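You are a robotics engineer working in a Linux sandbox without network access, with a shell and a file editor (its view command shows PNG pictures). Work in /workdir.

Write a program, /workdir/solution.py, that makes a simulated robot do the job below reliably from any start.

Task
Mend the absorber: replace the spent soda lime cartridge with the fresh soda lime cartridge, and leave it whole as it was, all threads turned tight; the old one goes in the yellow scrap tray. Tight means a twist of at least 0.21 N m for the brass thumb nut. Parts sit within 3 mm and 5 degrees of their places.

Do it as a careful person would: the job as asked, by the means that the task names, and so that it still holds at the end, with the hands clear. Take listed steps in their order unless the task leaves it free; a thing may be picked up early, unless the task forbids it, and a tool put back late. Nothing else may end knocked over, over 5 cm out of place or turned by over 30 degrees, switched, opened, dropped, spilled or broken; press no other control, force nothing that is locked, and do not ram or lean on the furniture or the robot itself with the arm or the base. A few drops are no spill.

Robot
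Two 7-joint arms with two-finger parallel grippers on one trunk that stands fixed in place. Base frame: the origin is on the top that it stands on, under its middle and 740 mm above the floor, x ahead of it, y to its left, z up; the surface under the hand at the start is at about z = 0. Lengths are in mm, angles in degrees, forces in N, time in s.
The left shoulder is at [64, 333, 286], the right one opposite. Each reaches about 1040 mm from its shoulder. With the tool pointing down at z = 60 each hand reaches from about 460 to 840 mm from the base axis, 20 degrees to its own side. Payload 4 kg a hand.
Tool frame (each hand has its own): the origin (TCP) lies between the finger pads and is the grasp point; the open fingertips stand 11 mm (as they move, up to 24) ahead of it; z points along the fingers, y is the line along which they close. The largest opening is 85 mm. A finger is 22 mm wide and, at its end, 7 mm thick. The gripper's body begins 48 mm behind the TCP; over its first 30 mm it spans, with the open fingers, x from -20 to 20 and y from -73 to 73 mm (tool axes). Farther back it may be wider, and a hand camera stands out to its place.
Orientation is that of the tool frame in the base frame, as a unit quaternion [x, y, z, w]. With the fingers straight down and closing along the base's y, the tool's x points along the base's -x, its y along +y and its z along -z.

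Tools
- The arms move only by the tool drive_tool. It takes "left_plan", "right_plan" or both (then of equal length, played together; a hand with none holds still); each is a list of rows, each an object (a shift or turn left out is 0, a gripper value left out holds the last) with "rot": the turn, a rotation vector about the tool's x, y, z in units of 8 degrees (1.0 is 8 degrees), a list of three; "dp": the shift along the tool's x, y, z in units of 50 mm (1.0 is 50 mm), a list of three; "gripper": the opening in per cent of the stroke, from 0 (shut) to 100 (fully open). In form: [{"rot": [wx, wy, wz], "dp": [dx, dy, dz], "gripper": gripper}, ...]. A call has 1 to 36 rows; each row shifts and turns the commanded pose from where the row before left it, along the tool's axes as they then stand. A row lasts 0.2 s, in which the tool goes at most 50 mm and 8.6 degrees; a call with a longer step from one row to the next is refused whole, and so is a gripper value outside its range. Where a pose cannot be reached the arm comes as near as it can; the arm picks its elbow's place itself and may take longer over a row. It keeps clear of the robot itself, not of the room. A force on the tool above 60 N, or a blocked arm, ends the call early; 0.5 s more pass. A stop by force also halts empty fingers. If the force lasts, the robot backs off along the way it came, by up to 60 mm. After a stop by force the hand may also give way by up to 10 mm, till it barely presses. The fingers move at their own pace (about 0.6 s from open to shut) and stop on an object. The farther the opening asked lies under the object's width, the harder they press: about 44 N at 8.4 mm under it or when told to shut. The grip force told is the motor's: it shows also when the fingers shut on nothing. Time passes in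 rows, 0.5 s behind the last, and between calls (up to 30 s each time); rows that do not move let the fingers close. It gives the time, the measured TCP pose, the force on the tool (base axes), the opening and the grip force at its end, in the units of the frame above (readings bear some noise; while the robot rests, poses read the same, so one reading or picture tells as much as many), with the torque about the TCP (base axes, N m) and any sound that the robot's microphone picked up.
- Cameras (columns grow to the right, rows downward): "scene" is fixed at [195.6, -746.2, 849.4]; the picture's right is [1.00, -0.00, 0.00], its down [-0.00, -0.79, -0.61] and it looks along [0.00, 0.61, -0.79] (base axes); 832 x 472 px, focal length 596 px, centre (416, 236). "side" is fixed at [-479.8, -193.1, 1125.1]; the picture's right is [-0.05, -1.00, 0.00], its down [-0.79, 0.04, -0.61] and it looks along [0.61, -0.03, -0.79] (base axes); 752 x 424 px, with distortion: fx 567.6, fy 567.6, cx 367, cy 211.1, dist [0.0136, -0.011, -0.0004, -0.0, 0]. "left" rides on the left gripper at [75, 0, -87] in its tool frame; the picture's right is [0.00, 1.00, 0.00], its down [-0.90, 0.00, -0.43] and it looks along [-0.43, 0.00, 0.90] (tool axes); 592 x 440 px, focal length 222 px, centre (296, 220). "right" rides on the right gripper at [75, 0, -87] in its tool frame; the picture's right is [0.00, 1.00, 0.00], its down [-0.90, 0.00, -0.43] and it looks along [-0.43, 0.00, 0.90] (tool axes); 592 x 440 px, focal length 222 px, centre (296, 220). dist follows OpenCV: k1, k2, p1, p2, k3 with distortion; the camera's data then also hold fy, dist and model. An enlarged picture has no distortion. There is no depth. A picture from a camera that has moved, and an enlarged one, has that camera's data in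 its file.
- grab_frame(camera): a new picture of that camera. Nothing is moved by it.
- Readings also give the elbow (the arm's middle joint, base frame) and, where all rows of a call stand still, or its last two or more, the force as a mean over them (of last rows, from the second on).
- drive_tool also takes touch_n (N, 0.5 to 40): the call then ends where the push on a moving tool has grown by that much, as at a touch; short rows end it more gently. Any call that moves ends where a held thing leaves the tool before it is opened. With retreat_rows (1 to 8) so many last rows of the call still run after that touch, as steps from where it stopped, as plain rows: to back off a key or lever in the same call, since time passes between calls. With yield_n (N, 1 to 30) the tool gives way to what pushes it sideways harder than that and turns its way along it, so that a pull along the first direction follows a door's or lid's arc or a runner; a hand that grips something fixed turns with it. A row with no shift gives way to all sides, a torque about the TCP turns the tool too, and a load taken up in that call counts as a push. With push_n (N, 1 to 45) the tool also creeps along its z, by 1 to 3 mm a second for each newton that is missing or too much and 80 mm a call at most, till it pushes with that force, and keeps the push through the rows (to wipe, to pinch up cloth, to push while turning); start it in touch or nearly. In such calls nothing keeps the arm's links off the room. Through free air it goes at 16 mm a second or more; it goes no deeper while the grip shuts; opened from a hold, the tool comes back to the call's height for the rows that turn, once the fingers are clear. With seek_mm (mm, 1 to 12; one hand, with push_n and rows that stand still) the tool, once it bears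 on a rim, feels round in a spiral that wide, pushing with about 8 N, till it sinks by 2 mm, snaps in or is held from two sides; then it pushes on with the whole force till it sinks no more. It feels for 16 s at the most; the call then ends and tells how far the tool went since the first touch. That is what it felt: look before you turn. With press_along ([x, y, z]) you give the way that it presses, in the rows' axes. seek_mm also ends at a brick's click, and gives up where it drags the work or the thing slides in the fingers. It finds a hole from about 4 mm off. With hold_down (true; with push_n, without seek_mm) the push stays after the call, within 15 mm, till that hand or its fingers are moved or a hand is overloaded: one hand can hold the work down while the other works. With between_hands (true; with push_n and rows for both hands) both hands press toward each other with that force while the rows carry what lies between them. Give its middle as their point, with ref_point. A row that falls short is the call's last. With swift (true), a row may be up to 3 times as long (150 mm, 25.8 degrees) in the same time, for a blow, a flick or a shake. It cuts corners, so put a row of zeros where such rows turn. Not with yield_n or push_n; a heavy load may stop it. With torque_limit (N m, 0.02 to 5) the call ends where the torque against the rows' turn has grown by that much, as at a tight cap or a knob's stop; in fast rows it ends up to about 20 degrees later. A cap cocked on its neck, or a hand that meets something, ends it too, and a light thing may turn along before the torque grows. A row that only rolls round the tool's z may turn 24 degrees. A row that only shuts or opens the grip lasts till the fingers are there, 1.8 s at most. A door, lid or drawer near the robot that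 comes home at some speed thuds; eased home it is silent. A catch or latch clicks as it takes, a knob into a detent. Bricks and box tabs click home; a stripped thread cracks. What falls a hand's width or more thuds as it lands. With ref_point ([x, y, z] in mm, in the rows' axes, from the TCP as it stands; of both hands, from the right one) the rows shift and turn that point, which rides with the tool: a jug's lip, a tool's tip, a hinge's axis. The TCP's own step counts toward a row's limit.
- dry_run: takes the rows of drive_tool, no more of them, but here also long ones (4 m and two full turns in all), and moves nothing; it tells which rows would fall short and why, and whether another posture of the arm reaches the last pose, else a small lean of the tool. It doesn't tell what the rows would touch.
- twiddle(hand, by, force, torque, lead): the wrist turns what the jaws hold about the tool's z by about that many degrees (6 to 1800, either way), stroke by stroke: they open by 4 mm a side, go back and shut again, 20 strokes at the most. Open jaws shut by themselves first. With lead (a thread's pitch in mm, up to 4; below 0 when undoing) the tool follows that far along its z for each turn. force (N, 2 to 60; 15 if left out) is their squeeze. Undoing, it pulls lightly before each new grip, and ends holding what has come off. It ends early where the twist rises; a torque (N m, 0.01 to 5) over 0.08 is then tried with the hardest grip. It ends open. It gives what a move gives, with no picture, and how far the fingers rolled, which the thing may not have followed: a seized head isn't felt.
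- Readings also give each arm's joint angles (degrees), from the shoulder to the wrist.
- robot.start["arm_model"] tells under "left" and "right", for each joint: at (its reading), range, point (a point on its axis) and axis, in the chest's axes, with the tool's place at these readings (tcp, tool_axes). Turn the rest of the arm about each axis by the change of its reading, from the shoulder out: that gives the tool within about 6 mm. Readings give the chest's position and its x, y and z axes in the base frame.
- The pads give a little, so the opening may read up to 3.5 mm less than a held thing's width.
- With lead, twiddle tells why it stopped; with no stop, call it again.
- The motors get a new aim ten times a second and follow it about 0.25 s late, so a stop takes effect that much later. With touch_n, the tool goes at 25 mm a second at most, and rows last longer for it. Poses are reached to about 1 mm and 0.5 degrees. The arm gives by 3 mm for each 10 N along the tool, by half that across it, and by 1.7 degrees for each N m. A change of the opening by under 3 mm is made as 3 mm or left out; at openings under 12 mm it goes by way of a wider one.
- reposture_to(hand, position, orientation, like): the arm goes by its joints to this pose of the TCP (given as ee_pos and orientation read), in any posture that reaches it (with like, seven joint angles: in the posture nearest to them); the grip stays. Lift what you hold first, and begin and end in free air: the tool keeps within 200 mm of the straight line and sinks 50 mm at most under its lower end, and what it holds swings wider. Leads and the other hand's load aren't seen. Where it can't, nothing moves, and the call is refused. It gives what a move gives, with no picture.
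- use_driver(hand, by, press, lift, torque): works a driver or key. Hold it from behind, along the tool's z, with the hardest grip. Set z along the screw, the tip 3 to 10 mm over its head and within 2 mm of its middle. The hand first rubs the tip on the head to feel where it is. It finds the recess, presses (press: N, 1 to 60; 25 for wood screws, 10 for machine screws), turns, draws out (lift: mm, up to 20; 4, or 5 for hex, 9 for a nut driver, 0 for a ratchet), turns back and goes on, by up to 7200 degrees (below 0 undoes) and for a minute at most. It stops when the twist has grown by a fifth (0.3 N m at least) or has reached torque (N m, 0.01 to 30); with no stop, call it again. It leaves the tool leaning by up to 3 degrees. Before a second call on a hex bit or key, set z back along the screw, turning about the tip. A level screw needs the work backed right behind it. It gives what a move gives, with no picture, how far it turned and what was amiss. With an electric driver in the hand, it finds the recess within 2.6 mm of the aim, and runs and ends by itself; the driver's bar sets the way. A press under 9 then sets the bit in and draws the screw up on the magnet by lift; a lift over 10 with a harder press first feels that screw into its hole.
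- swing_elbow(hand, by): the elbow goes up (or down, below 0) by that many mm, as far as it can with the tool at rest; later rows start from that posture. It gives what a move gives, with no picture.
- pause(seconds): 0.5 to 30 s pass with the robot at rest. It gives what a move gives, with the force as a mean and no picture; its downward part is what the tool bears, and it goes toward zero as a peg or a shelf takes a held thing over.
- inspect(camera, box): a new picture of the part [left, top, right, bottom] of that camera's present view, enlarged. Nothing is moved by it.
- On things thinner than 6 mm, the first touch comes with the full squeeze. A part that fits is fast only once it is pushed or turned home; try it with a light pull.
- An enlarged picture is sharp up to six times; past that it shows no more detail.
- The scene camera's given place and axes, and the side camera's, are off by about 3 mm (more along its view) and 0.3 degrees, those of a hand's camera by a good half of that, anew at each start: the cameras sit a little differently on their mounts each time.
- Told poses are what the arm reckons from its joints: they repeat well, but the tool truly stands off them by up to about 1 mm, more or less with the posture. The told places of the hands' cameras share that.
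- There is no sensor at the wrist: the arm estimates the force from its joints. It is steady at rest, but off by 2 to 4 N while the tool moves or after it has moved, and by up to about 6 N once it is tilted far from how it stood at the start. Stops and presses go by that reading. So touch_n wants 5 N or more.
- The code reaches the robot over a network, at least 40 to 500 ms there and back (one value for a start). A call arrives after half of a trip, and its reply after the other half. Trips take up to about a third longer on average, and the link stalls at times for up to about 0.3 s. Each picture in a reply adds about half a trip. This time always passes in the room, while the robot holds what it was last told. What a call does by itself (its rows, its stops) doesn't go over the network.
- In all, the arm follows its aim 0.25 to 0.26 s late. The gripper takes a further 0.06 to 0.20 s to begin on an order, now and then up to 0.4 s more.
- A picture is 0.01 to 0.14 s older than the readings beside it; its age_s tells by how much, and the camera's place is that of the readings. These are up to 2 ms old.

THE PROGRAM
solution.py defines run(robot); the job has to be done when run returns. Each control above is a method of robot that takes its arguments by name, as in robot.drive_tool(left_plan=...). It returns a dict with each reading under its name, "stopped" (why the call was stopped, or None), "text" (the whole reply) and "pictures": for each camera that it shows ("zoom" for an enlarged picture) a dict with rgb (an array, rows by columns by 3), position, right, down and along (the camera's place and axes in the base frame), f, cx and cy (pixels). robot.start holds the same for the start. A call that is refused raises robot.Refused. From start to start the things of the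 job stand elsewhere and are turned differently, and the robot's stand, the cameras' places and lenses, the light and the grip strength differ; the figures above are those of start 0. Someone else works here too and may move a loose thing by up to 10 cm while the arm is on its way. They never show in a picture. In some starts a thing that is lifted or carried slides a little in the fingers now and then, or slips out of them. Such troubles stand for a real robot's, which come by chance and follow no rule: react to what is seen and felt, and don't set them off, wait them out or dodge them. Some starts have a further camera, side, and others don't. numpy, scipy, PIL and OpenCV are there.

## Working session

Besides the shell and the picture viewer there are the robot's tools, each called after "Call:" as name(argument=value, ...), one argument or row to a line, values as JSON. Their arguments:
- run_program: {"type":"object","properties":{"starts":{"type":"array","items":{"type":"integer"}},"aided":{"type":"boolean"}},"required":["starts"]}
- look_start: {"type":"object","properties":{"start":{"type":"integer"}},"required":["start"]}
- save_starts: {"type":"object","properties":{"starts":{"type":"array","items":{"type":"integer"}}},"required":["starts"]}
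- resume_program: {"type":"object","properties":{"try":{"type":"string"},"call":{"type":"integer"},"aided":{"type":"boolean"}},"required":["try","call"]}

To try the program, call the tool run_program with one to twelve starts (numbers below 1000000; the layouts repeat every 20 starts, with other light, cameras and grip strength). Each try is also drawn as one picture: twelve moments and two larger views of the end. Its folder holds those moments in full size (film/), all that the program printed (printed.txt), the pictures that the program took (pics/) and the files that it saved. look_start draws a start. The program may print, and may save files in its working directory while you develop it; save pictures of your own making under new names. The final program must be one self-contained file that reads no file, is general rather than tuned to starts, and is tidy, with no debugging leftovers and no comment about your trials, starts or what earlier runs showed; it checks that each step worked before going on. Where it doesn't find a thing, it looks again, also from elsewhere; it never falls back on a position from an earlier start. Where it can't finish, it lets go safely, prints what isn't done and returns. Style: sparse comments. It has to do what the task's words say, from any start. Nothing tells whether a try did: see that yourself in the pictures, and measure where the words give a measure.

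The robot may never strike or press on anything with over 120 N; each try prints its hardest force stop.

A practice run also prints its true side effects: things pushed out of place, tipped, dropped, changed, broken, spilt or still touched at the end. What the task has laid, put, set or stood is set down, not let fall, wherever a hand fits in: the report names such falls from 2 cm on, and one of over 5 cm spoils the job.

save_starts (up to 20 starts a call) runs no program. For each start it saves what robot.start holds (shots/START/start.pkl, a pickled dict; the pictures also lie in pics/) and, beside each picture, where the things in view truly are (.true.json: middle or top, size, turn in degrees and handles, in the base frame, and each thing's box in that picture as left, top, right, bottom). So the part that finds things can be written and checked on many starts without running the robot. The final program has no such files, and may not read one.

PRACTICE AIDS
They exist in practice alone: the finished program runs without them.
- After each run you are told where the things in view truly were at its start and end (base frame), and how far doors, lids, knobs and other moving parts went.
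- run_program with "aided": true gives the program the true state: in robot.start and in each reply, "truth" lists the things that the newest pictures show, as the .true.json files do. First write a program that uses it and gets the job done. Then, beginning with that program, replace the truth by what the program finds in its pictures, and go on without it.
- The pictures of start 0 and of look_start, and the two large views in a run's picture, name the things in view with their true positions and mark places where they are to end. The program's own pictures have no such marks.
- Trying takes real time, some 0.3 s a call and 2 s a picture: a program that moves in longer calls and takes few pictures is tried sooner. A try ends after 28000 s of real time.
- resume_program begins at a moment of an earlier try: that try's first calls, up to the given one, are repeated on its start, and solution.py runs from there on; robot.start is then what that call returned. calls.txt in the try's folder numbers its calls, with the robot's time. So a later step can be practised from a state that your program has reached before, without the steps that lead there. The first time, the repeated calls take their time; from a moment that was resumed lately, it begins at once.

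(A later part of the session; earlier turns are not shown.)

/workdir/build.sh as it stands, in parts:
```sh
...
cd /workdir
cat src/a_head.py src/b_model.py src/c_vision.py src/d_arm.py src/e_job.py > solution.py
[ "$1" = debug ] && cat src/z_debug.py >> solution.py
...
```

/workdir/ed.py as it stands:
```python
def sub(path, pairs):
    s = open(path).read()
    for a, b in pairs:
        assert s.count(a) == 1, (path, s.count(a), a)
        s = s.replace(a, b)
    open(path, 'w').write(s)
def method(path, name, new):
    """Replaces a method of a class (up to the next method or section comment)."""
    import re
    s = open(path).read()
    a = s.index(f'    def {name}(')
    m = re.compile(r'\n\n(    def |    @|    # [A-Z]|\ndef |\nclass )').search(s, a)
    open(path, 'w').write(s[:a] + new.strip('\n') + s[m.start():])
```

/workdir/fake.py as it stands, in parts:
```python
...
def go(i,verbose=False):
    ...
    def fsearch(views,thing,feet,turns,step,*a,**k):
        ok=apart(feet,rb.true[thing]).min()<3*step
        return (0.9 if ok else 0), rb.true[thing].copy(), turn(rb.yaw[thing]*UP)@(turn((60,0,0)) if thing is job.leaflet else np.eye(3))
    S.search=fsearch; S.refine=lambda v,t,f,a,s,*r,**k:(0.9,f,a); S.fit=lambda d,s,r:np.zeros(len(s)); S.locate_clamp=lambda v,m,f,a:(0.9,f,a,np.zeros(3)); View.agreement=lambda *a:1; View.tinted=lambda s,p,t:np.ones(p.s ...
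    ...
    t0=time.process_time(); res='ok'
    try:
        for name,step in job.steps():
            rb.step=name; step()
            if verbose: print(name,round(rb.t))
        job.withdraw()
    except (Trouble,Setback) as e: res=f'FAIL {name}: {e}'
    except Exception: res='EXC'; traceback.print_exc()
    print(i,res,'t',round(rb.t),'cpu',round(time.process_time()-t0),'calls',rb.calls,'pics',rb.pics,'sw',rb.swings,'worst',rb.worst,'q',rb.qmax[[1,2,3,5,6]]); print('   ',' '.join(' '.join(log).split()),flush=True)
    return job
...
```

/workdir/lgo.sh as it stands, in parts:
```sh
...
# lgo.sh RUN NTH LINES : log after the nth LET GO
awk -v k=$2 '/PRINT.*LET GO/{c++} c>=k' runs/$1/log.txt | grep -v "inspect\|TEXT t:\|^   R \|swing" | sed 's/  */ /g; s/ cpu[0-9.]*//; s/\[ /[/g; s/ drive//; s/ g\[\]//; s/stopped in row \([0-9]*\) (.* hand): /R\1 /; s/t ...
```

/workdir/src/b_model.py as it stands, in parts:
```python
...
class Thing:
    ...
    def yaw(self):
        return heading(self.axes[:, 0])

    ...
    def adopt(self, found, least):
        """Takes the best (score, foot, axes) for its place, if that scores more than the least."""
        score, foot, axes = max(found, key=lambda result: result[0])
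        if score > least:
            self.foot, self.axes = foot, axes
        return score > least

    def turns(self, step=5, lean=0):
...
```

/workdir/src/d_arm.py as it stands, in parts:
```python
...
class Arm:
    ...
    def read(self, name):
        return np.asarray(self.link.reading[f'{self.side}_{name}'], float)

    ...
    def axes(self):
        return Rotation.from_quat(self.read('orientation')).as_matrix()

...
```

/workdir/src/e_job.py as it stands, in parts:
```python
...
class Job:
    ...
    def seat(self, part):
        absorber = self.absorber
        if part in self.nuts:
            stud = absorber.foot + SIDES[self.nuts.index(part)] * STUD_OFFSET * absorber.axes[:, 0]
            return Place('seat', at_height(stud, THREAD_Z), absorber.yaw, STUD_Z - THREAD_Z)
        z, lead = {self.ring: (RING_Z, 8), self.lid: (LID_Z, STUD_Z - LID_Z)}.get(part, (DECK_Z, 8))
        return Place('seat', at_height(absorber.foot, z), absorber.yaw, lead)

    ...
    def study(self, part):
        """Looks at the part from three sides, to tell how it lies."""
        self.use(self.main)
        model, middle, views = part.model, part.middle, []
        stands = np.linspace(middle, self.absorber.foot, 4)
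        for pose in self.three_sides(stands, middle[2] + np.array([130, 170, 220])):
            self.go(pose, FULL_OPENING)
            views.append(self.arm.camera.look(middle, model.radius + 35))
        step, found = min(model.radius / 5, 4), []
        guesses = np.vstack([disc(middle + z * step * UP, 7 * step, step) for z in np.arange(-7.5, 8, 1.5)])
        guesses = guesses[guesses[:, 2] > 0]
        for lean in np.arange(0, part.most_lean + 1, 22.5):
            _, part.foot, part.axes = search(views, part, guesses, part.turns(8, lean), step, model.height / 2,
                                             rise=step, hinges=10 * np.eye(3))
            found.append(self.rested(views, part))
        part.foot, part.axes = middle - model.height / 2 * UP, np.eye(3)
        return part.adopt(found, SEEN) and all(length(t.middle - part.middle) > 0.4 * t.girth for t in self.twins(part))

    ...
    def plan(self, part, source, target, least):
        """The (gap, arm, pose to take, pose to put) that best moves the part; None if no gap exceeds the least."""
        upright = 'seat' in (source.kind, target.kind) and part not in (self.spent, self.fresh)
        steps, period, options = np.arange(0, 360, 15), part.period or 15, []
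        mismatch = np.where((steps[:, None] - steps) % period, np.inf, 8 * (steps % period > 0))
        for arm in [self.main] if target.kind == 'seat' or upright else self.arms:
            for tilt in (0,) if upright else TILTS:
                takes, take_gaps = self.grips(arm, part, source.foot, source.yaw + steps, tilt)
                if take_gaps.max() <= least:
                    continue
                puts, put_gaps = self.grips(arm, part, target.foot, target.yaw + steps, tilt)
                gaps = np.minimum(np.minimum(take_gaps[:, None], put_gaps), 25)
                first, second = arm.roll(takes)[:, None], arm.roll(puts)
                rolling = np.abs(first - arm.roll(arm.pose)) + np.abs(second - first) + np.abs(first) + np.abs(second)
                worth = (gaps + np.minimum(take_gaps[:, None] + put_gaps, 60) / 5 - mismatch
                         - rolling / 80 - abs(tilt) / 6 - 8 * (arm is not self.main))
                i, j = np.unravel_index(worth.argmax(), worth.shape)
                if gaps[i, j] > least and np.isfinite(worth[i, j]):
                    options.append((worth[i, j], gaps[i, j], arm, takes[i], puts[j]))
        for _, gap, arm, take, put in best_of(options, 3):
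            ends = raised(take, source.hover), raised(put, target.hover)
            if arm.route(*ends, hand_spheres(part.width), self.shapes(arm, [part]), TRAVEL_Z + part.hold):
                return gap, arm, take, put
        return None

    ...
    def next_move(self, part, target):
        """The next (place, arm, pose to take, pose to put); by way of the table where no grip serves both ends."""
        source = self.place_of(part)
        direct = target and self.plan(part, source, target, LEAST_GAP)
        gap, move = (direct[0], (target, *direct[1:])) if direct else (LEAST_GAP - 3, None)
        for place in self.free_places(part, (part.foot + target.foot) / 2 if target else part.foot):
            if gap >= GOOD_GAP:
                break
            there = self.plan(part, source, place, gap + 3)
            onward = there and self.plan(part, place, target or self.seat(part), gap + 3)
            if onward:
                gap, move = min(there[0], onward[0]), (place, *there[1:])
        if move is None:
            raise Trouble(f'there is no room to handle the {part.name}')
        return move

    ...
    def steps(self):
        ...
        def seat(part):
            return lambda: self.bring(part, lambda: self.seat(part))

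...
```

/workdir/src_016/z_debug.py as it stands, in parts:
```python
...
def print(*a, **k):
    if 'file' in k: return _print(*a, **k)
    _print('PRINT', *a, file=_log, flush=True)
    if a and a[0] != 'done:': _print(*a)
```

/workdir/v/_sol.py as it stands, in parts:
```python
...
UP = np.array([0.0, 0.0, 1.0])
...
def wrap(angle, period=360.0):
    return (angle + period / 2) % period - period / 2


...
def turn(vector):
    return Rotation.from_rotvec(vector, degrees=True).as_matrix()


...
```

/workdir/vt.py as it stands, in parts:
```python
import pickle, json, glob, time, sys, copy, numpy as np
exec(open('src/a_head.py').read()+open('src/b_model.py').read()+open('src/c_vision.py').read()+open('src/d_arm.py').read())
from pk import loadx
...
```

Call:
run_program(
  starts=[130,125,128,133,138,120,131,126,127,123,134,137],
)

```text
start 130: the program ran to its end; ended at 878 s after 358 calls; force stops 0; side effects: none; picture: runs/019_start130/film.png
truly, at the start (base frame, mm): fresh soda lime cartridge middle [135.0, -67.0, 34.0], turned 11.0 degrees; seal ring middle [242.0, -224.0, 96.0], turned -45.0 degrees; clamp lid middle [242.0, -224.0, 116.0], turned -45.0 degrees; brass thumb nut middle [204.0, -186.0, 121.0], turned -45.0 degrees; brass thumb nut middle [281.0, -262.0, 121.0], turned -45.0 degrees; spent soda lime cartridge middle [242.0, -224.0, 64.0], turned -45.0 degrees; yellow scrap tray top [359.0, -470.0, 4.0], turned -45.0 degrees; leaflet middle [349.0, 5.0, 133.0], turned -44.0 degrees; scrap tray middle [359.0, -470.0, 15.0], turned -45.0 degrees; leaflet middle [674.0, 207.0, 133.0], turned 135.0 degrees
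truly, at the end (base frame, mm): fresh soda lime cartridge middle [242.0, -225.0, 64.0], turned 11.0 degrees; seal ring middle [242.0, -225.0, 96.0], turned -45.0 degrees; clamp lid middle [243.0, -225.0, 116.0], turned -45.0 degrees; brass thumb nut middle [204.0, -186.0, 122.0], turned 4.0 degrees; brass thumb nut middle [281.0, -262.0, 121.0], turned -118.0 degrees; spent soda lime cartridge middle [359.0, -468.0, 38.0], turned -90.0 degrees; yellow scrap tray top [359.0, -470.0, 4.0], turned -45.0 degrees; leaflet middle [349.0, 5.0, 133.0], turned -44.0 degrees; scrap tray middle [359.0, -470.0, 15.0], turned -45.0 degrees
cpu 38

start 125: the program ran to its end; ended at 871 s after 377 calls; force stops 0; side effects: none; picture: runs/019_start125/film.png
truly, at the start (base frame, mm): fresh soda lime cartridge middle [108.0, -175.0, 34.0], turned -123.0 degrees; seal ring middle [207.0, -118.0, 96.0], turned -45.0 degrees; clamp lid middle [207.0, -118.0, 116.0], turned -45.0 degrees; brass thumb nut middle [169.0, -80.0, 121.0], turned -45.0 degrees; brass thumb nut middle [245.0, -156.0, 121.0], turned -45.0 degrees; spent soda lime cartridge middle [207.0, -118.0, 64.0], turned -45.0 degrees; yellow scrap tray top [290.0, -341.0, 4.0], turned -81.0 degrees; leaflet middle [408.0, 58.0, 133.0], turned -36.0 degrees; scrap tray middle [290.0, -341.0, 15.0], turned -81.0 degrees; leaflet middle [639.0, 313.0, 133.0], turned 135.0 degrees
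truly, at the end (base frame, mm): fresh soda lime cartridge middle [208.0, -119.0, 64.0], turned -31.0 degrees; seal ring middle [207.0, -118.0, 96.0], turned -46.0 degrees; clamp lid middle [208.0, -119.0, 116.0], turned -45.0 degrees; brass thumb nut middle [169.0, -80.0, 122.0], turned -81.0 degrees; brass thumb nut middle [245.0, -156.0, 121.0], turned -22.0 degrees; spent soda lime cartridge middle [291.0, -342.0, 38.0], turned -45.0 degrees; yellow scrap tray top [290.0, -341.0, 4.0], turned -81.0 degrees; leaflet middle [408.0, 58.0, 133.0], turned -36.0 degrees; scrap tray middle [290.0, -341.0, 15.0], turned -81.0 degrees
fresh cartridge: the fresh cartridge does not go down
cpu 39

start 128: the program ran to its end; ended at 1014 s after 391 calls; force stops 0; side effects: none; picture: runs/019_start128/film.png
truly, at the start (base frame, mm): fresh soda lime cartridge middle [117.0, -1.0, 34.0], turned -22.0 degrees; seal ring middle [213.0, -130.0, 96.0], turned -90.0 degrees; clamp lid middle [213.0, -130.0, 116.0], turned -90.0 degrees; brass thumb nut middle [213.0, -76.0, 121.0], turned -90.0 degrees; brass thumb nut middle [213.0, -184.0, 121.0], turned -90.0 degrees; spent soda lime cartridge middle [213.0, -130.0, 64.0], turned -90.0 degrees; yellow scrap tray top [279.0, -411.0, 4.0], turned -118.0 degrees; leaflet middle [494.0, -103.0, 133.0], turned -90.0 degrees; scrap tray middle [279.0, -411.0, 15.0], turned -118.0 degrees
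truly, at the end (base frame, mm): fresh soda lime cartridge middle [213.0, -131.0, 64.0], turned -83.0 degrees; seal ring middle [213.0, -131.0, 96.0], turned -90.0 degrees; clamp lid middle [213.0, -131.0, 116.0], turned -90.0 degrees; brass thumb nut middle [213.0, -76.0, 122.0], turned -61.0 degrees; brass thumb nut middle [213.0, -184.0, 121.0], turned 86.0 degrees; spent soda lime cartridge middle [287.0, -421.0, 32.0], turned -17.0 degrees; yellow scrap tray top [277.0, -416.0, 4.0], turned -116.0 degrees; leaflet middle [495.0, -103.0, 133.0], turned -90.0 degrees; scrap tray middle [277.0, -416.0, 15.0], turned -116.0 degrees
spent cartridge: stopped in row 4 (right hand): the held thing left the tool; the commanded pose is now the measured one
cpu 71

start 133: the program ran to its end; ended at 947 s after 385 calls; force stops 0; side effects: none; picture: runs/019_start133/film.png
truly, at the start (base frame, mm): fresh soda lime cartridge middle [60.0, -84.0, 34.0], turned -48.0 degrees; seal ring middle [172.0, -224.0, 96.0], turned -45.0 degrees; clamp lid middle [172.0, -224.0, 116.0], turned -45.0 degrees; brass thumb nut middle [134.0, -186.0, 121.0], turned -45.0 degrees; brass thumb nut middle [210.0, -262.0, 121.0], turned -45.0 degrees; spent soda lime cartridge middle [172.0, -224.0, 64.0], turned -45.0 degrees; yellow scrap tray top [266.0, -442.0, 4.0], turned -12.0 degrees; leaflet middle [312.0, 30.0, 133.0], turned -39.0 degrees; scrap tray middle [266.0, -442.0, 15.0], turned -12.0 degrees
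truly, at the end (base frame, mm): fresh soda lime cartridge middle [172.0, -225.0, 64.0], turned -34.0 degrees; seal ring middle [172.0, -226.0, 96.0], turned -43.0 degrees; clamp lid middle [172.0, -225.0, 116.0], turned -45.0 degrees; brass thumb nut middle [134.0, -186.0, 122.0], turned 162.0 degrees; brass thumb nut middle [210.0, -262.0, 121.0], turned -137.0 degrees; spent soda lime cartridge middle [267.0, -439.0, 38.0], turned -60.0 degrees; yellow scrap tray top [266.0, -442.0, 4.0], turned -12.0 degrees; scrap tray middle [266.0, -442.0, 15.0], turned -12.0 degrees; leaflet middle [312.0, 30.0, 133.0], turned -39.0 degrees
cpu 41

start 138: the program ran to its end; ended at 1043 s after 362 calls; force stops 0; side effects: none; picture: runs/019_start138/film.png
truly, at the start (base frame, mm): fresh soda lime cartridge middle [145.0, 38.0, 34.0], turned -43.0 degrees; seal ring middle [243.0, -153.0, 96.0], turned -45.0 degrees; clamp lid middle [243.0, -153.0, 116.0], turned -45.0 degrees; brass thumb nut middle [204.0, -115.0, 121.0], turned -45.0 degrees; brass thumb nut middle [281.0, -192.0, 121.0], turned -45.0 degrees; spent soda lime cartridge middle [243.0, -153.0, 64.0], turned -45.0 degrees; yellow scrap tray top [415.0, -369.0, 4.0], turned -45.0 degrees; leaflet middle [436.0, 85.0, 133.0], turned -61.0 degrees; scrap tray middle [415.0, -369.0, 15.0], turned -45.0 degrees
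truly, at the end (base frame, mm): fresh soda lime cartridge middle [243.0, -153.0, 64.0], turned -58.0 degrees; seal ring middle [243.0, -153.0, 96.0], turned -60.0 degrees; clamp lid middle [243.0, -153.0, 116.0], turned -45.0 degrees; brass thumb nut middle [204.0, -115.0, 122.0], turned -52.0 degrees; brass thumb nut middle [281.0, -192.0, 121.0], turned -114.0 degrees; spent soda lime cartridge middle [416.0, -371.0, 38.0], turned -90.0 degrees; yellow scrap tray top [415.0, -369.0, 4.0], turned -45.0 degrees; scrap tray middle [415.0, -369.0, 15.0], turned -45.0 degrees; leaflet middle [436.0, 85.0, 133.0], turned -61.0 degrees
cpu 37

start 120: the program ran to its end; ended at 996 s after 369 calls; force stops 0; side effects: none; picture: runs/019_start120/film.png
truly, at the start (base frame, mm): fresh soda lime cartridge middle [159.0, 26.0, 34.0], turned -154.0 degrees; seal ring middle [207.0, -189.0, 96.0], turned -45.0 degrees; clamp lid middle [207.0, -189.0, 116.0], turned -45.0 degrees; brass thumb nut middle [169.0, -151.0, 121.0], turned -45.0 degrees; brass thumb nut middle [245.0, -227.0, 121.0], turned -45.0 degrees; spent soda lime cartridge middle [207.0, -189.0, 64.0], turned -45.0 degrees; yellow scrap tray top [413.0, -337.0, 4.0], turned -57.0 degrees; leaflet middle [429.0, 8.0, 133.0], turned -48.0 degrees; scrap tray middle [413.0, -337.0, 15.0], turned -57.0 degrees
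truly, at the end (base frame, mm): fresh soda lime cartridge middle [208.0, -189.0, 64.0], turned -175.0 degrees; seal ring middle [208.0, -189.0, 96.0], turned -44.0 degrees; clamp lid middle [207.0, -188.0, 116.0], turned 135.0 degrees; brass thumb nut middle [169.0, -151.0, 122.0], turned 42.0 degrees; brass thumb nut middle [245.0, -227.0, 121.0], turned 16.0 degrees; spent soda lime cartridge middle [413.0, -333.0, 38.0], turned -30.0 degrees; yellow scrap tray top [413.0, -337.0, 4.0], turned -57.0 degrees; scrap tray middle [413.0, -337.0, 15.0], turned -57.0 degrees; leaflet middle [429.0, 8.0, 133.0], turned -48.0 degrees
fresh cartridge: the fresh cartridge is not where it was
cpu 56

start 131: the program ran to its end; ended at 889 s after 367 calls; force stops 0; side effects: none; picture: runs/019_start131/film.png
truly, at the start (base frame, mm): fresh soda lime cartridge middle [184.0, 364.0, 34.0], turned 41.0 degrees; seal ring middle [271.0, 182.0, 96.0], turned -135.0 degrees; clamp lid middle [271.0, 182.0, 116.0], turned -135.0 degrees; brass thumb nut middle [309.0, 220.0, 121.0], turned -135.0 degrees; brass thumb nut middle [233.0, 144.0, 121.0], turned -135.0 degrees; spent soda lime cartridge middle [271.0, 182.0, 64.0], turned -135.0 degrees; yellow scrap tray top [141.0, -88.0, 4.0], turned -117.0 degrees; leaflet middle [513.0, 12.0, 133.0], turned -119.0 degrees; scrap tray middle [141.0, -88.0, 15.0], turned -117.0 degrees
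truly, at the end (base frame, mm): fresh soda lime cartridge middle [271.0, 182.0, 64.0], turned 130.0 degrees; seal ring middle [272.0, 183.0, 96.0], turned -135.0 degrees; clamp lid middle [271.0, 182.0, 116.0], turned -135.0 degrees; brass thumb nut middle [309.0, 220.0, 122.0], turned -154.0 degrees; brass thumb nut middle [233.0, 144.0, 121.0], turned -46.0 degrees; spent soda lime cartridge middle [140.0, -89.0, 38.0], turned 135.0 degrees; yellow scrap tray top [141.0, -88.0, 4.0], turned -117.0 degrees; leaflet middle [513.0, 12.0, 133.0], turned -119.0 degrees; scrap tray middle [141.0, -88.0, 15.0], turned -117.0 degrees
cpu 38

start 126: the program ran to its end; ended at 867 s after 342 calls; force stops 0; side effects: none; picture: runs/019_start126/film.png
truly, at the start (base frame, mm): fresh soda lime cartridge middle [141.0, -228.0, 34.0], turned 161.0 degrees; seal ring middle [243.0, -153.0, 96.0], turned -45.0 degrees; clamp lid middle [243.0, -153.0, 116.0], turned -45.0 degrees; brass thumb nut middle [204.0, -115.0, 121.0], turned -45.0 degrees; brass thumb nut middle [281.0, -192.0, 121.0], turned -45.0 degrees; spent soda lime cartridge middle [243.0, -153.0, 64.0], turned -45.0 degrees; yellow scrap tray top [439.0, -307.0, 4.0], turned -14.0 degrees; leaflet middle [387.0, 49.0, 133.0], turned -46.0 degrees; scrap tray middle [439.0, -307.0, 15.0], turned -14.0 degrees
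truly, at the end (base frame, mm): fresh soda lime cartridge middle [243.0, -153.0, 64.0], turned 146.0 degrees; seal ring middle [243.0, -154.0, 96.0], turned -61.0 degrees; clamp lid middle [243.0, -154.0, 116.0], turned -45.0 degrees; brass thumb nut middle [204.0, -115.0, 122.0], turned 84.0 degrees; brass thumb nut middle [281.0, -192.0, 121.0], turned -173.0 degrees; spent soda lime cartridge middle [437.0, -305.0, 38.0], turned -30.0 degrees; yellow scrap tray top [439.0, -307.0, 4.0], turned -14.0 degrees; leaflet middle [387.0, 49.0, 133.0], turned -46.0 degrees; scrap tray middle [439.0, -307.0, 15.0], turned -14.0 degrees
cpu 37

start 127: the program ran to its end; ended at 1003 s after 384 calls; force stops 0; side effects: none; picture: runs/019_start127/film.png
truly, at the start (base frame, mm): fresh soda lime cartridge middle [235.0, -33.0, 34.0], turned 120.0 degrees; seal ring middle [263.0, -180.0, 96.0], turned -90.0 degrees; clamp lid middle [263.0, -180.0, 116.0], turned -90.0 degrees; brass thumb nut middle [263.0, -126.0, 121.0], turned -90.0 degrees; brass thumb nut middle [263.0, -234.0, 121.0], turned -90.0 degrees; spent soda lime cartridge middle [263.0, -180.0, 64.0], turned -90.0 degrees; yellow scrap tray top [210.0, -429.0, 4.0], turned -70.0 degrees; leaflet middle [531.0, -51.0, 133.0], turned -90.0 degrees; scrap tray middle [210.0, -429.0, 15.0], turned -70.0 degrees; leaflet middle [873.0, -180.0, 133.0], turned 90.0 degrees
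truly, at the end (base frame, mm): fresh soda lime cartridge middle [264.0, -180.0, 64.0], turned 166.0 degrees; seal ring middle [263.0, -180.0, 96.0], turned -119.0 degrees; clamp lid middle [263.0, -181.0, 116.0], turned -90.0 degrees; brass thumb nut middle [263.0, -126.0, 122.0], turned 160.0 degrees; brass thumb nut middle [263.0, -234.0, 121.0], turned 33.0 degrees; spent soda lime cartridge middle [211.0, -426.0, 38.0], turned -3.0 degrees; yellow scrap tray top [210.0, -429.0, 4.0], turned -70.0 degrees; scrap tray middle [210.0, -429.0, 15.0], turned -70.0 degrees; leaflet middle [531.0, -51.0, 133.0], turned -90.0 degrees
cpu 43

start 123: the program ran to its end; ended at 836 s after 367 calls; force stops 0; side effects: none; picture: runs/019_start123/film.png
truly, at the start (base frame, mm): fresh soda lime cartridge middle [23.0, -126.0, 34.0], turned -30.0 degrees; seal ring middle [136.0, -118.0, 96.0], turned -45.0 degrees; clamp lid middle [136.0, -118.0, 116.0], turned -45.0 degrees; brass thumb nut middle [98.0, -80.0, 121.0], turned -45.0 degrees; brass thumb nut middle [175.0, -156.0, 121.0], turned -45.0 degrees; spent soda lime cartridge middle [136.0, -118.0, 64.0], turned -45.0 degrees; yellow scrap tray top [299.0, -253.0, 4.0], turned -48.0 degrees; leaflet middle [408.0, 39.0, 133.0], turned -54.0 degrees; scrap tray middle [299.0, -253.0, 15.0], turned -48.0 degrees
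truly, at the end (base frame, mm): fresh soda lime cartridge middle [137.0, -119.0, 64.0], turned 89.0 degrees; seal ring middle [137.0, -119.0, 96.0], turned -46.0 degrees; clamp lid middle [136.0, -117.0, 116.0], turned -45.0 degrees; brass thumb nut middle [98.0, -80.0, 122.0], turned -94.0 degrees; brass thumb nut middle [175.0, -156.0, 121.0], turned 116.0 degrees; spent soda lime cartridge middle [300.0, -253.0, 38.0], turned -30.0 degrees; yellow scrap tray top [299.0, -253.0, 4.0], turned -48.0 degrees; scrap tray middle [299.0, -253.0, 15.0], turned -48.0 degrees; leaflet middle [408.0, 39.0, 133.0], turned -54.0 degrees
cpu 40

start 134: the program ran to its end; ended at 921 s after 368 calls; force stops 0; side effects: none; picture: runs/019_start134/film.png
truly, at the start (base frame, mm): fresh soda lime cartridge middle [117.0, 122.0, 34.0], turned -176.0 degrees; seal ring middle [172.0, -83.0, 96.0], turned -45.0 degrees; clamp lid middle [172.0, -83.0, 116.0], turned -45.0 degrees; brass thumb nut middle [134.0, -45.0, 121.0], turned -45.0 degrees; brass thumb nut middle [210.0, -121.0, 121.0], turned -45.0 degrees; spent soda lime cartridge middle [172.0, -83.0, 64.0], turned -45.0 degrees; yellow scrap tray top [316.0, -299.0, 4.0], turned -35.0 degrees; leaflet middle [414.0, 55.0, 133.0], turned -44.0 degrees; scrap tray middle [316.0, -299.0, 15.0], turned -35.0 degrees; leaflet middle [603.0, 349.0, 133.0], turned 135.0 degrees
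truly, at the end (base frame, mm): fresh soda lime cartridge middle [172.0, -84.0, 64.0], turned -161.0 degrees; seal ring middle [172.0, -84.0, 96.0], turned -44.0 degrees; clamp lid middle [173.0, -83.0, 116.0], turned -45.0 degrees; brass thumb nut middle [134.0, -45.0, 122.0], turned 121.0 degrees; brass thumb nut middle [210.0, -121.0, 121.0], turned -131.0 degrees; spent soda lime cartridge middle [316.0, -301.0, 38.0], turned -45.0 degrees; yellow scrap tray top [316.0, -299.0, 4.0], turned -35.0 degrees; leaflet middle [414.0, 55.0, 133.0], turned -44.0 degrees; scrap tray middle [316.0, -299.0, 15.0], turned -35.0 degrees
cpu 36

start 137: the program ran to its end; ended at 961 s after 388 calls; force stops 0; side effects: none; picture: runs/019_start137/film.png
truly, at the start (base frame, mm): fresh soda lime cartridge middle [210.0, -45.0, 34.0], turned 140.0 degrees; seal ring middle [263.0, -180.0, 96.0], turned -90.0 degrees; clamp lid middle [263.0, -180.0, 116.0], turned -90.0 degrees; brass thumb nut middle [263.0, -126.0, 121.0], turned -90.0 degrees; brass thumb nut middle [263.0, -234.0, 121.0], turned -90.0 degrees; spent soda lime cartridge middle [263.0, -180.0, 64.0], turned -90.0 degrees; yellow scrap tray top [269.0, -432.0, 4.0], turned -113.0 degrees; leaflet middle [557.0, -248.0, 133.0], turned -106.0 degrees; scrap tray middle [269.0, -432.0, 15.0], turned -113.0 degrees
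truly, at the end (base frame, mm): fresh soda lime cartridge middle [263.0, -181.0, 64.0], turned 170.0 degrees; seal ring middle [264.0, -181.0, 96.0], turned -88.0 degrees; clamp lid middle [264.0, -181.0, 116.0], turned -90.0 degrees; brass thumb nut middle [263.0, -126.0, 122.0], turned 180.0 degrees; brass thumb nut middle [263.0, -234.0, 121.0], turned -147.0 degrees; spent soda lime cartridge middle [268.0, -434.0, 38.0], turned -165.0 degrees; yellow scrap tray top [269.0, -432.0, 4.0], turned -113.0 degrees; scrap tray middle [269.0, -432.0, 15.0], turned -113.0 degrees; leaflet middle [557.0, -248.0, 133.0], turned -106.0 degrees
seal ring: the seal ring is not where it was
cpu 46
```

```bash
cd /workdir && n=$(grep -n "does not go down" runs/019_start125/log.txt | head -1 | cut -d: -f1); sed -n "$((n-32)),$((n+36))p" runs/019_start125/log.txt | grep -v "inspect" | sed 's/  */ /g; s/ cpu[0-9.]*//; s/\[ /[/g; s/ drive//; s/ g\[\]//' | cut -c1-210
```

```text
PRINT done: put the spent cartridge in the tray
> take fresh cartridge [109.0 -173.7 52.0 -165.0 0.0]
#160 t372 l n12 g[76] -> [129.9 -169.1 120.9 -150.8 -0.1] w76.8 F[0.4 -1.3 -0.8] Mz0.10 q3 -29 
#161 t373 swing l n0 {'by': 25.32} -> [129.6 -169.2 120.8 -150.7 -0.1] w76.8 F[-0.1 -1.0 -0.7] Mz0.04 q3 -16 
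#162 t374 l n2 g[76] -> [110.0 -173.9 110.4 -165.2 -0.2] w76.8 F[-0.9 -0.7 -1.4] Mz0.13 q3 -20 
#163 t375 swing l n0 {'by': 18.18} -> [109.7 -174.0 110.4 -165.1 -0.1] w76.8 F[-1.8 -0.9 -2.2] Mz-0.04 q3 -14 
 S30 fresh cartridge v1 score 0.78 [107.9 -174.6 0.0] yaw0.0 lean0.0 
#165 t376 l n1 -> [107.4 -174.7 101.3 -165.1 -0.2] w76.8 F[-1.4 -0.9 -0.7] Mz0.14 q3 -14 
#166 t379 l n10 {'touch_n': 9} -> [106.8 -174.5 51.3 -165.1 -0.1] w76.8 F[-0.8 -0.8 -1.1] Mz0.16 q3 -12 
#167 t380 l n1 -> [108.4 -174.3 51.7 -165.1 -0.1] w76.8 F[-0.6 -0.6 -1.3] Mz0.07 q3 -12 
 S31 fresh cartridge v1 score 0.77 [107.6 -174.2 0.0] yaw0.0 lean0.0 
#169 t381 l n1 -> [107.7 -174.3 52.5 -165.1 0.4] w76.8 F[-0.5 -0.4 -0.7] Mz0.02 q3 -12 
#170 t382 l n1 g[47] -> [107.7 -174.4 52.6 -165.1 0.3] w55.5 F[-1.3 -1.1 -0.2] Mz-0.02 q3 -12 
#171 t384 l n6 {'touch_n': 35} -> [107.6 -173.9 77.5 -165.1 0.4] w55.5 F[-1.9 -0.2 -3.7] Mz-0.01 q3 -13 
> put seat[206.9 -118.0 30.0] [206.9 -118.0 82.0 -75.0 0.0]
#172 t387 l n12 -> [192.3 -128.5 187.6 -89.8 0.2] w55.5 F[-1.7 -1.0 -2.3] Mz-0.05 q3 5 
#173 t388 l n2 -> [207.0 -117.7 197.5 -75.0 0.3] w55.5 F[-1.3 -0.7 -3.0] Mz0.04 q3 10 
> aim_load seat[206.9 -118.0 30.0]
 H0 0.74 off [-0.2 -0.4 0.1]
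 S32 fresh cartridge v1 score 0.74 [207.0 -117.4 144.8] yaw90.0 lean0.3 
 = [206.7 -118.2 82.7 -75.0 0.3]
#175 t389 l n1 -> [206.9 -117.8 197.9 -75.2 0.1] w55.5 F[-1.5 -0.6 -3.2] Mz0.04 q3 10 
> lower [206.7 -118.2 82.7 -75.0 0.3] 8
#176 t394 l n21 {'touch_n': 9} -> [206.7 -118.5 95.3 -75.2 0.1] w55.5 F[-2.0 0.1 -1.4] Mz0.19 q3 8 
#177 t396 l n15 {'touch_n': 6} -> [206.9 -119.2 90.1 -75.3 0.1] w55.2 F[-1.4 0.9 -0.2] Mz-0.03 q3 8 stopped in row 8 (left hand): the force on the tool changed by as much
#178 t397 l n12 {'touch_n': 6} -> [206.5 -119.0 90.0 -74.9 0.4] w55.2 F[-1.8 -0.3 0.2] Mz0.35 q3 8 stopped in row 4 (left hand): the force on the tool changed by as much
 = 7.3406484356926
#179 t415 l n2 {'push_n': 20, 'press_along': [-0.0075671146475862336, 0.0032756167528399174, 0.9999660039775348], 'seek_mm': 4} -> [206.8 -118.6 85.7 -75.5 0.5] w55.2 F[-1.4 -1.5 0.6] Mz-0.01 q3 6 
 NOTE left joints allow a turn about the tool's z of: [220.0, -190.0] | the left tool went since the first touch: [0.5, 0.2, -4.1]
! put: the fresh cartridge does not go down
PRINT fresh cartridge: the fresh cartridge does not go down
> recover fresh cartridge
#180 t420 l n23 {'touch_n': 30} -> [206.7 -116.8 197.3 -75.5 0.5] w55.2 F[-0.6 0.9 -3.0] Mz0.01 q3 6 
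> put seat[206.9 -118.0 30.0] [206.7 -118.2 82.7 -75.1 0.3]
#181 t422 l n1 -> [206.6 -116.9 197.7 -75.0 0.5] w55.2 F[-0.8 0.7 -3.0] Mz-0.02 q3 6 
> aim_load seat[206.9 -118.0 30.0]
 H0 0.42 off [0.6 0.2 0.1]
 S33 fresh cartridge v1 score 0.74 [206.7 -116.6 141.4] yaw90.0 lean0.2 
 S34 fresh cartridge v1 score 0.74 [206.7 -116.6 141.5] yaw90.0 lean0.1 
 = [207.0 -118.4 86.3 -75.0 0.3]
#183 t423 l n1 -> [206.5 -117.5 201.7 -75.0 -0.1] w55.2 F[-2.1 1.0 -1.8] Mz0.02 q3 6 
> lower [207.0 -118.4 86.3 -75.0 0.3] 8
#184 t428 l n21 {'touch_n': 9} -> [206.6 -117.2 98.7 -75.0 0.0] w55.2 F[-0.2 -1.3 -2.2] Mz0.16 q3 6 
#185 t429 l n1 -> [206.5 -118.1 98.3 -75.0 0.0] w55.2 F[-0.6 -1.4 -2.1] Mz0.09 q3 6 
#186 t429 l n1 -> [207.7 -118.8 99.1 -75.0 0.5] w55.2 F[-1.4 -0.9 -2.5] Mz0.05 q3 6 
#187 t430 l n1 -> [206.5 -119.0 98.6 -75.0 0.5] w55.2 F[-0.6 -0.9 -2.3] Mz-0.02 q3 6 
#188 t431 l n1 -> [206.4 -117.8 97.7 -75.0 0.5] w55.2 F[-0.9 -1.4 -2.0] Mz0.08 q3 6 
#189 t433 l n15 {'touch_n': 6} -> [206.9 -117.6 90.3 -75.0 0.4] w55.2 F[-1.9 -1.3 -0.1] Mz0.30 q3 6 stopped in row 9 (left hand): the force on the tool changed by as much
#190 t435 l n9 {'touch_n': 6} -> [207.2 -117.7 90.2 -75.0 0.3] w55.2 F[-1.1 -1.7 -0.5] Mz0.16 q3 6 stopped in row 4 (left hand): the force on the tool changed by as much
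 = 3.8871962971612817
#191 t436 l n5 {'push_n': 20, 'press_along': [-0.004873237802401809, -0.006345611785393489, 0.9999679918699349]} -> [207.0 -119.0 85.7 -75.1 0.5] w55.2 F[-3.1 4.0 18.0] Mz0.30 q3 6 
 NOTE left joints allow a turn about the tool's z of: [230.0, -200.0]
#192 t438 l n1 g[76] -> [207.0 -119.0 85.7 -75.1 0.4] w76.5 F[-0.9 -0.2 0.0] Mz0.09 q3 6 
#193 t440 l n6 -> [207.0 -118.4 129.5 -75.1 0.5] w76.5 F[0.4 0.0 -1.0] Mz-0.19 q3 6 
 S35 fresh cartridge v1 score 0.68 [207.1 -118.6 29.7] yaw0.0 lean0.0 
PRINT done: seat the fresh cartridge
> take seal ring [171.6 -244.0 22.5 15.0 0.0]
#195 t443 l n8 g[72] -> [186.8 -203.0 132.2 -14.8 -0.1] w72.5 F[-0.8 1.0 0.2] Mz0.07 q3 22 
#196 t445 l n7 g[72] -> [172.5 -244.1 53.5 14.9 0.0] w72.5 F[-2.5 0.0 -1.0] Mz-0.07 q3 26 
#197 t446 swing l n0 {'by': 23.04} -> [172.1 -243.8 53.1 14.9 0.1] w72.5 F[-0.9 -2.1 -2.6] Mz-0.02 q3 18 
 S36 seal ring v1 score 0.96 [171.9 -244.1 0.0] yaw0.0 lean0.0 
#199 t447 l n1 -> [171.6 -243.3 46.1 14.9 0.2] w72.5 F[-1.5 0.3 -0.9] Mz0.19 q3 17 
#200 t449 l n5 {'touch_n': 9} -> [171.4 -244.2 22.7 15.1 -0.4] w72.5 F[-1.4 -0.5 0.1] Mz0.01 q3 16 
```

```bash
cd /workdir && n=$(grep -n "held thing left" runs/019_start128/log.txt | head -1 | cut -d: -f1); sed -n "$((n-3)),$((n+110))p" runs/019_start128/log.txt | grep -v "inspect\|^   R \|swing" | sed 's/  */ /g; s/ cpu[0-9.]*//; s/\[ /[/g; s/ drive//; s/ g\[\]//; s/ Mz.*q3 -\?[0-9]*//' | cut -c1-150 | awk '/done: put the spent/{exit} {print}'
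```

```text
#151 t401 r n9 {'touch_n': 35} -> [213.4 -130.8 122.4 74.9 -12.0] w56.1 F[-0.1 0.5 -3.3] 
#152 t403 r n5 -> [212.8 -131.0 197.4 74.9 -12.0] w56.1 F[-1.5 -0.3 -1.4] 
> put tray[282.7 -403.4 4.0] [282.7 -403.4 56.0 0.0 -12.0]
#153 t404 r n14 -> [276.4 -216.2 211.3 48.7 -12.0] w44.7 F[-1.2 -2.6 -0.5] stopped in row 4 (right hand): the held thing left the tool; the comma
! put: stopped in row 4 (right hand): the held thing left the tool; the commanded pose is now the measured one
PRINT spent cartridge: stopped in row 4 (right hand): the held thing left the tool; the commanded pose is now the measured one
> recover spent cartridge
#154 t405 r n1 g[76] -> [276.4 -215.9 211.3 49.0 -12.1] w76.0 F[-0.4 -2.2 -1.2] 
#155 t406 r n1 {'touch_n': 30} -> [276.5 -215.9 211.4 49.0 -12.1] w76.0 F[-0.4 -2.2 -1.2] 
 S27 spent cartridge v1 score 0.00 [275.6 -223.4 158.7] yaw0.0 lean0.0 
> hunt spent cartridge
#157 t412 r n18 -> [302.5 -448.4 323.5 -74.1 -6.5] w76.0 F[0.6 -2.3 -3.1] 
#158 t416 r n16 -> [112.1 -620.6 388.4 -197.0 -1.1] w76.0 F[0.1 -1.1 0.3] 
#159 t417 r n3 -> [59.6 -629.6 400.0 -220.1 -0.0] w76.0 F[1.4 -1.4 -0.5] 
#160 t425 l n36 g[85] -> [510.4 77.1 296.7 -151.8 0.1] w85.3 F[-0.2 -0.4 1.8] 
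#161 t428 l n12 -> [273.2 -218.5 261.9 -188.8 -0.2] w85.3 F[1.1 0.1 1.3] 
 S28 spent cartridge v1 score 0.47 [358.8 -282.7 0.0] yaw0.0 lean0.0 
 S29 spent cartridge v1 score 0.78 [343.2 -266.4 28.1] yaw45.0 lean90.0 
> study spent cartridge
#163 t433 l n7 g[85] -> [364.9 -291.7 159.0 -144.0 20.1] w85.3 F[0.3 -0.9 1.5] 
#165 t436 l n9 g[85] -> [365.1 -292.7 160.3 -78.4 20.2] w85.3 F[0.6 -0.8 1.4] 
#166 t438 l n2 g[85] -> [365.4 -291.3 159.2 -63.8 20.3] w85.3 F[0.5 -0.5 0.9] 
#168 t441 l n9 g[85] -> [364.6 -290.7 159.0 2.0 19.9] w85.3 F[0.4 0.4 0.6] 
#170 t444 l n2 g[85] -> [366.8 -290.1 158.4 16.2 20.0] w85.3 F[0.0 -0.2 0.6] 
 S30 spent cartridge v3 score 0.50 [360.1 -282.7 -4.1] yaw-6.6 lean2.4 
 STUDY spent cartridge True [364.1 -285.7 27.9] lean92 true None
> take spent cartridge [361.6 -283.5 35.7 -41.8 24.0]
#172 t460 l n8 g[76] -> [360.6 -283.6 99.7 -41.8 24.0] w76.4 F[0.2 0.1 1.2] 
 S39 spent cartridge v1 score 0.77 [389.4 -308.3 29.0] yaw49.6 lean91.8 
#174 t462 l n1 -> [362.0 -283.2 90.8 -41.8 24.1] w76.4 F[0.0 0.7 1.6] 
#175 t465 l n12 {'touch_n': 9} -> [361.3 -283.2 35.0 -41.8 24.2] w76.4 F[0.5 -0.5 1.8] 
#176 t467 l n1 g[47] -> [361.2 -283.3 35.5 -41.9 24.1] w55.6 F[0.6 -0.6 1.3] 
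#177 t468 l n5 {'touch_n': 35} -> [361.0 -282.9 60.2 -41.9 24.1] w55.6 F[0.8 0.2 -0.9] 
> put tray[282.7 -403.4 4.0] [283.5 -399.9 40.4 -106.5 24.0]
#178 t474 l n14 -> [283.2 -399.7 84.9 -106.5 24.1] w55.6 F[0.4 -0.1 0.4] 
 S40 scrap tray v1 score 0.82 [277.4 -415.6 0.0] yaw64.1 lean0.0 
> aim_load tray[277.4 -415.6 4.0]
 H0 0.73 off [-1.3 -0.4 -0.6]
 S41 spent cartridge v1 score 0.73 [273.6 -434.3 77.9] yaw-15.6 lean91.2 
 = [277.4 -413.3 40.4 -106.5 23.8]
#182 t478 l n1 -> [277.9 -413.5 85.8 -106.4 23.9] w55.6 F[0.7 0.8 -0.4] 
> lower [277.4 -413.3 40.4 -106.5 23.8] 0.0
#183 t480 l n9 {'touch_n': 9} -> [277.6 -413.5 43.8 -106.5 23.8] w55.6 F[-0.3 -1.2 -0.3] 
#184 t483 l n9 {'touch_n': 6} -> [277.5 -413.9 39.3 -106.4 23.9] w55.6 F[-0.2 -0.8 2.0] stopped in row 8 (left hand): the force on the tool changed by
 = -1.1299277154007612
#185 t484 l n1 g[76] -> [277.5 -413.9 39.2 -106.4 23.9] w76.4 F[-0.3 -0.7 1.7] 
#186 t486 l n7 -> [278.0 -414.0 102.6 -106.6 24.1] w76.4 F[1.0 0.0 0.7] 
 S42 spent cartridge v1 score 0.78 [277.7 -453.0 32.8] yaw-14.9 lean91.9 
> study spent cartridge
#188 t490 l n11 g[85] -> [265.3 -309.3 186.5 -171.7 1.2] w85.3 F[0.3 1.3 1.6] 
#189 t491 l n3 g[85] -> [262.8 -323.8 161.7 -192.7 0.4] w85.3 F[0.5 1.1 2.5] 
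#191 t494 l n9 g[85] -> [263.3 -324.0 163.1 -125.0 0.2] w85.3 F[1.0 2.0 0.5] 
#192 t496 l n7 g[85] -> [262.4 -324.1 162.0 -72.8 -0.0] w85.3 F[1.1 0.4 2.4] 
#194 t499 l n9 g[85] -> [262.3 -324.3 161.9 -5.2 -0.1] w85.3 F[1.0 -0.2 1.2] 
#195 t502 l n7 g[85] -> [262.6 -325.0 162.1 47.1 0.2] w85.3 F[-0.6 0.3 0.9] 
 S43 spent cartridge v3 score 0.44 [287.9 -414.4 1.5] yaw-6.5 lean2.9 
 STUDY spent cartridge True [287.4 -420.6 31.5] lean91 true None
```

View /workdir/runs/019_start128/film.png

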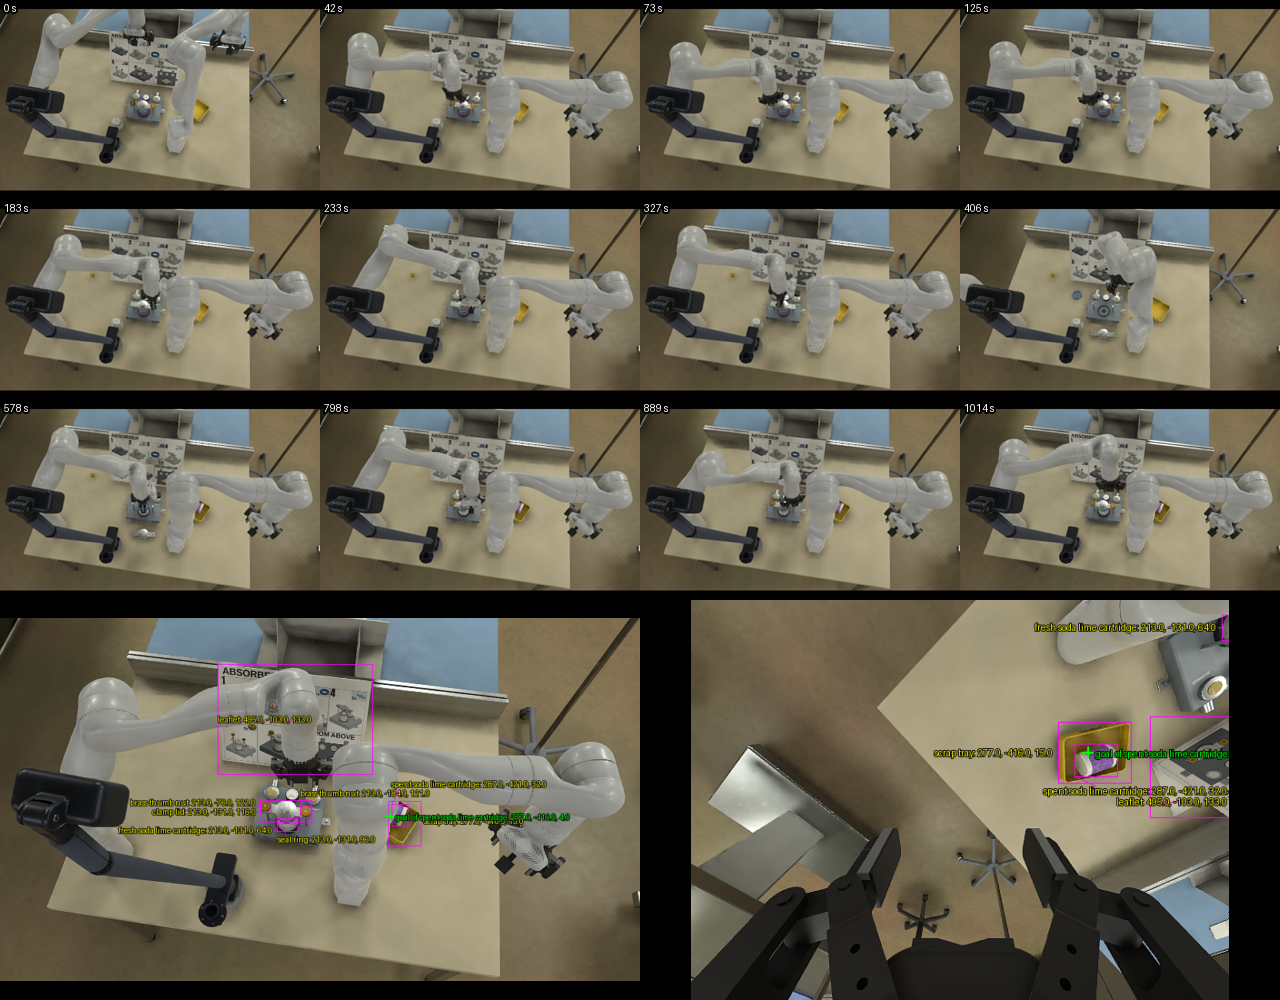

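```bash
cd /workdir && python3 - <<'EOF'
from ed import *
sub('src/b_model.py', [
("""        if score > least:
            self.foot, self.axes = foot, axes
""", """        if score > least:
            about = self.period == 180 and axes[:, 0] @ self.axes[:, 0] < 0
            self.foot, self.axes = foot, axes * (-1, -1, 1) if about else axes
"""),
])
sub('src/e_job.py', [
("""        model, middle, views = part.model, part.middle, []
""", """        model, middle, yaw, views = part.model, part.middle, part.yaw, []
"""),
("""        part.foot, part.axes = middle - model.height / 2 * UP, np.eye(3)
""", """        part.foot, part.axes = middle - model.height / 2 * UP, turn(yaw * UP)
"""),
("""        for arm in [self.main] if target.kind == 'seat' or upright else self.arms:
""", """        if part.period and target.kind == 'seat':
            mismatch += 25 * (steps[:, None] != steps)  # the same way round as it was
        for arm in [self.main] if target.kind == 'seat' or upright else self.arms:
"""),
("""            onward = there and self.plan(part, place, target or self.seat(part), gap + 3)
            if onward:
                gap, move = min(there[0], onward[0]), (place, *there[1:])
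""", """            if there is None:
                continue
            first_gap, arm, take, put = there
            place.yaw = source.yaw + put[3] - take[3]
            onward = self.plan(part, place, target or self.seat(part), gap + 3)
            if onward:
                gap, move = min(first_gap, onward[0]), (place, arm, take, put)
"""),
])
s=open('fake.py').read()
s=s.replace("""rb.true[thing].copy(), turn(rb.yaw[thing]*UP)""","""rb.true[thing].copy(), turn((rb.yaw[thing]%180 if thing.period==180 else rb.yaw[thing])*UP)""")
s=s.replace("""    print(i,res,'t',""","""    print(i,res,'lid',round(wrap(rb.yaw[job.lid]-yaw)),'t',""")
open('fake.py','w').write(s)
EOF
./fall.sh | sed 's/ t [0-9]* cpu.*worst/ /; s/ q \[.*//' | paste - - | cut -c1-230
```

```text
0 ok lid 0  (52, 'up', 'left', 'take off the seal ')	    thumL>ta-115 165 thumL>ta140 89 clamL>ta-153 -25 sealL>ta 115 -115 spenL>trt12 fresL>set-12   h100
1 ok lid 0  (50, 'up', 'left', 'put the lid back')	    thumL>ta -0 178 thumL>ta255 -76 clamL>ta 25 -127 sealL>ta165 -89 spenL>tr fresL>set-12   h100
2 ok lid 0  (60, 'base', 'left', 'seat the fresh car')	    thumL>ta -90 -108 thumL>ta-252 54 clamL>ta-180 -36 sealL>ta-180 108 spenL>trt12 fresL>se   h100
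3 ok lid 0  (48, 'base', 'left', 'take off the secon')	    thumL>ta-13 165 thumL>ta153 -76 clamL>ta191 140 sealL>ta 51 178 spenL>tr fresL>set12   h100
4 ok lid 0  (50, 'up', 'left', 'take off the lid')	    thumL>ta -0 178 thumL>ta153 102 clamL>ta -25 -127 sealL>ta 140 -115 spenR>tr fresL>set-12   h100
5 ok lid 0  (49, 'base', 'left', 'take off the seal ')	    thumL>ta153 0 thumL>ta140 64 clamL>ta216 89 sealL>ta 64 -115 spenL>trt12 fresL>se   h100
6 ok lid 0  (57, 'base', 'left', 'seat the fresh car')	    thumL>ta-153 -25 thumL>ta153 102 clamL>ta 115 -115 sealL>ta-115 -115 spenL>trt12 fresL>set-12   h100
7 ok lid 0  (91, 'base', 'left', 'put the spent cart')	    thumL>ta-144 90 thumL>ta-144 -108 clamL>ta -18 -126 sealL>ta-234 54 spenL>ta162 18 t12 spenL>trt24 fresL>se   h100
8 ok lid 0  (48, 'base', 'left', 'run the second nut')	    thumL>ta-360 198 thumL>ta162 -18 clamL>ta 18 -126 sealL>ta-180 90 spenR>trt-12 fresL>set-12   h100
9 ok lid 0  (55, 'base', 'left', 'run the first nut ')	    thumL>ta 38 -115 thumL>ta 115 -115 clamL>ta-115 -115 sealL>ta178 102 spenR>trt-12 fresL>se   h100
10 ok lid 0  (53, 'up', 'left', 'take off the seal ')	    thumL>ta-127 -25 thumL>ta-153 102 clamL>ta-178 -76 sealL>ta 64 -115 spenR>trt-12 fresL>se  [GAP10]  h100
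11 ok lid 0  (56, 'base', 'right', 'seat the fresh car')	    thumR>ta -51 -102 thumR>ta165 64 clamR>ta 140 -115 sealR>ta140 165 spenL>tr fresR>set-12  thumR>se thumR>se h100
12 ok lid 0  (65, 'base', 'left', 'put the spent cart')	    thumL>ta-252 144 thumL>ta-126 162 clamL>ta 18 -126 sealL>ta-180 90 spenL>tr fresL>set-12   h100
13 ok lid 0  (43, 'up', 'left', 'take off the secon')	    h80 thumL>ta115 165 thumL>ta153 0 clamL>ta191 115 sealL>ta-140 140 spenL>ta229 255 t12 spenL>trt24 fresL>set-12  thumL>se h80 thumL>se h80 h100
14 ok lid 0  (54, 'base', 'left', 'put the lid back')	    thumL>ta140 -64 thumL>ta280 76 clamL>ta 25 -127 sealL>ta191 64 spenL>tr fresL>set-12   h100
15 ok lid 0  (49, 'up', 'left', 'take off the lid')	    thumL>ta127 153 thumL>ta140 89 clamL>ta 25 -127 sealL>ta165 -64 spenL>tr fresL>set-12   h100
16 ok lid 0  (49, 'up', 'left', 'put the lid back')	    thumL>ta -0 178 thumL>ta 191 -115 clamL>ta 25 -127 sealL>ta165 140 spenL>tr fresL>set-12   h100
17 ok lid 0  (86, 'mast', 'left', 'run the second nut')	    thumL>ta-198 0 thumL>ta-126 162 clamL>ta -18 -126 sealL>ta-180 90 spenR>trt-12 fresL>se   h100
18 ok lid 0  (47, 'base', 'left', 'take off the seal ')	    thumL>ta140 -89 thumL>ta153 -25 clamL>ta-115 -115 sealL>ta 51 -127 spenR>trt-12 fresL>set-12   h100
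19 ok lid 0  (71, 'up', 'right', 'take off the seal ')	    thumR>ta165 64 thumR>ta165 -13 clamR>ta 140 -115 sealR>ta -76 -127 spenL>tr fresR>se  thumR>se thumR>se h100
```

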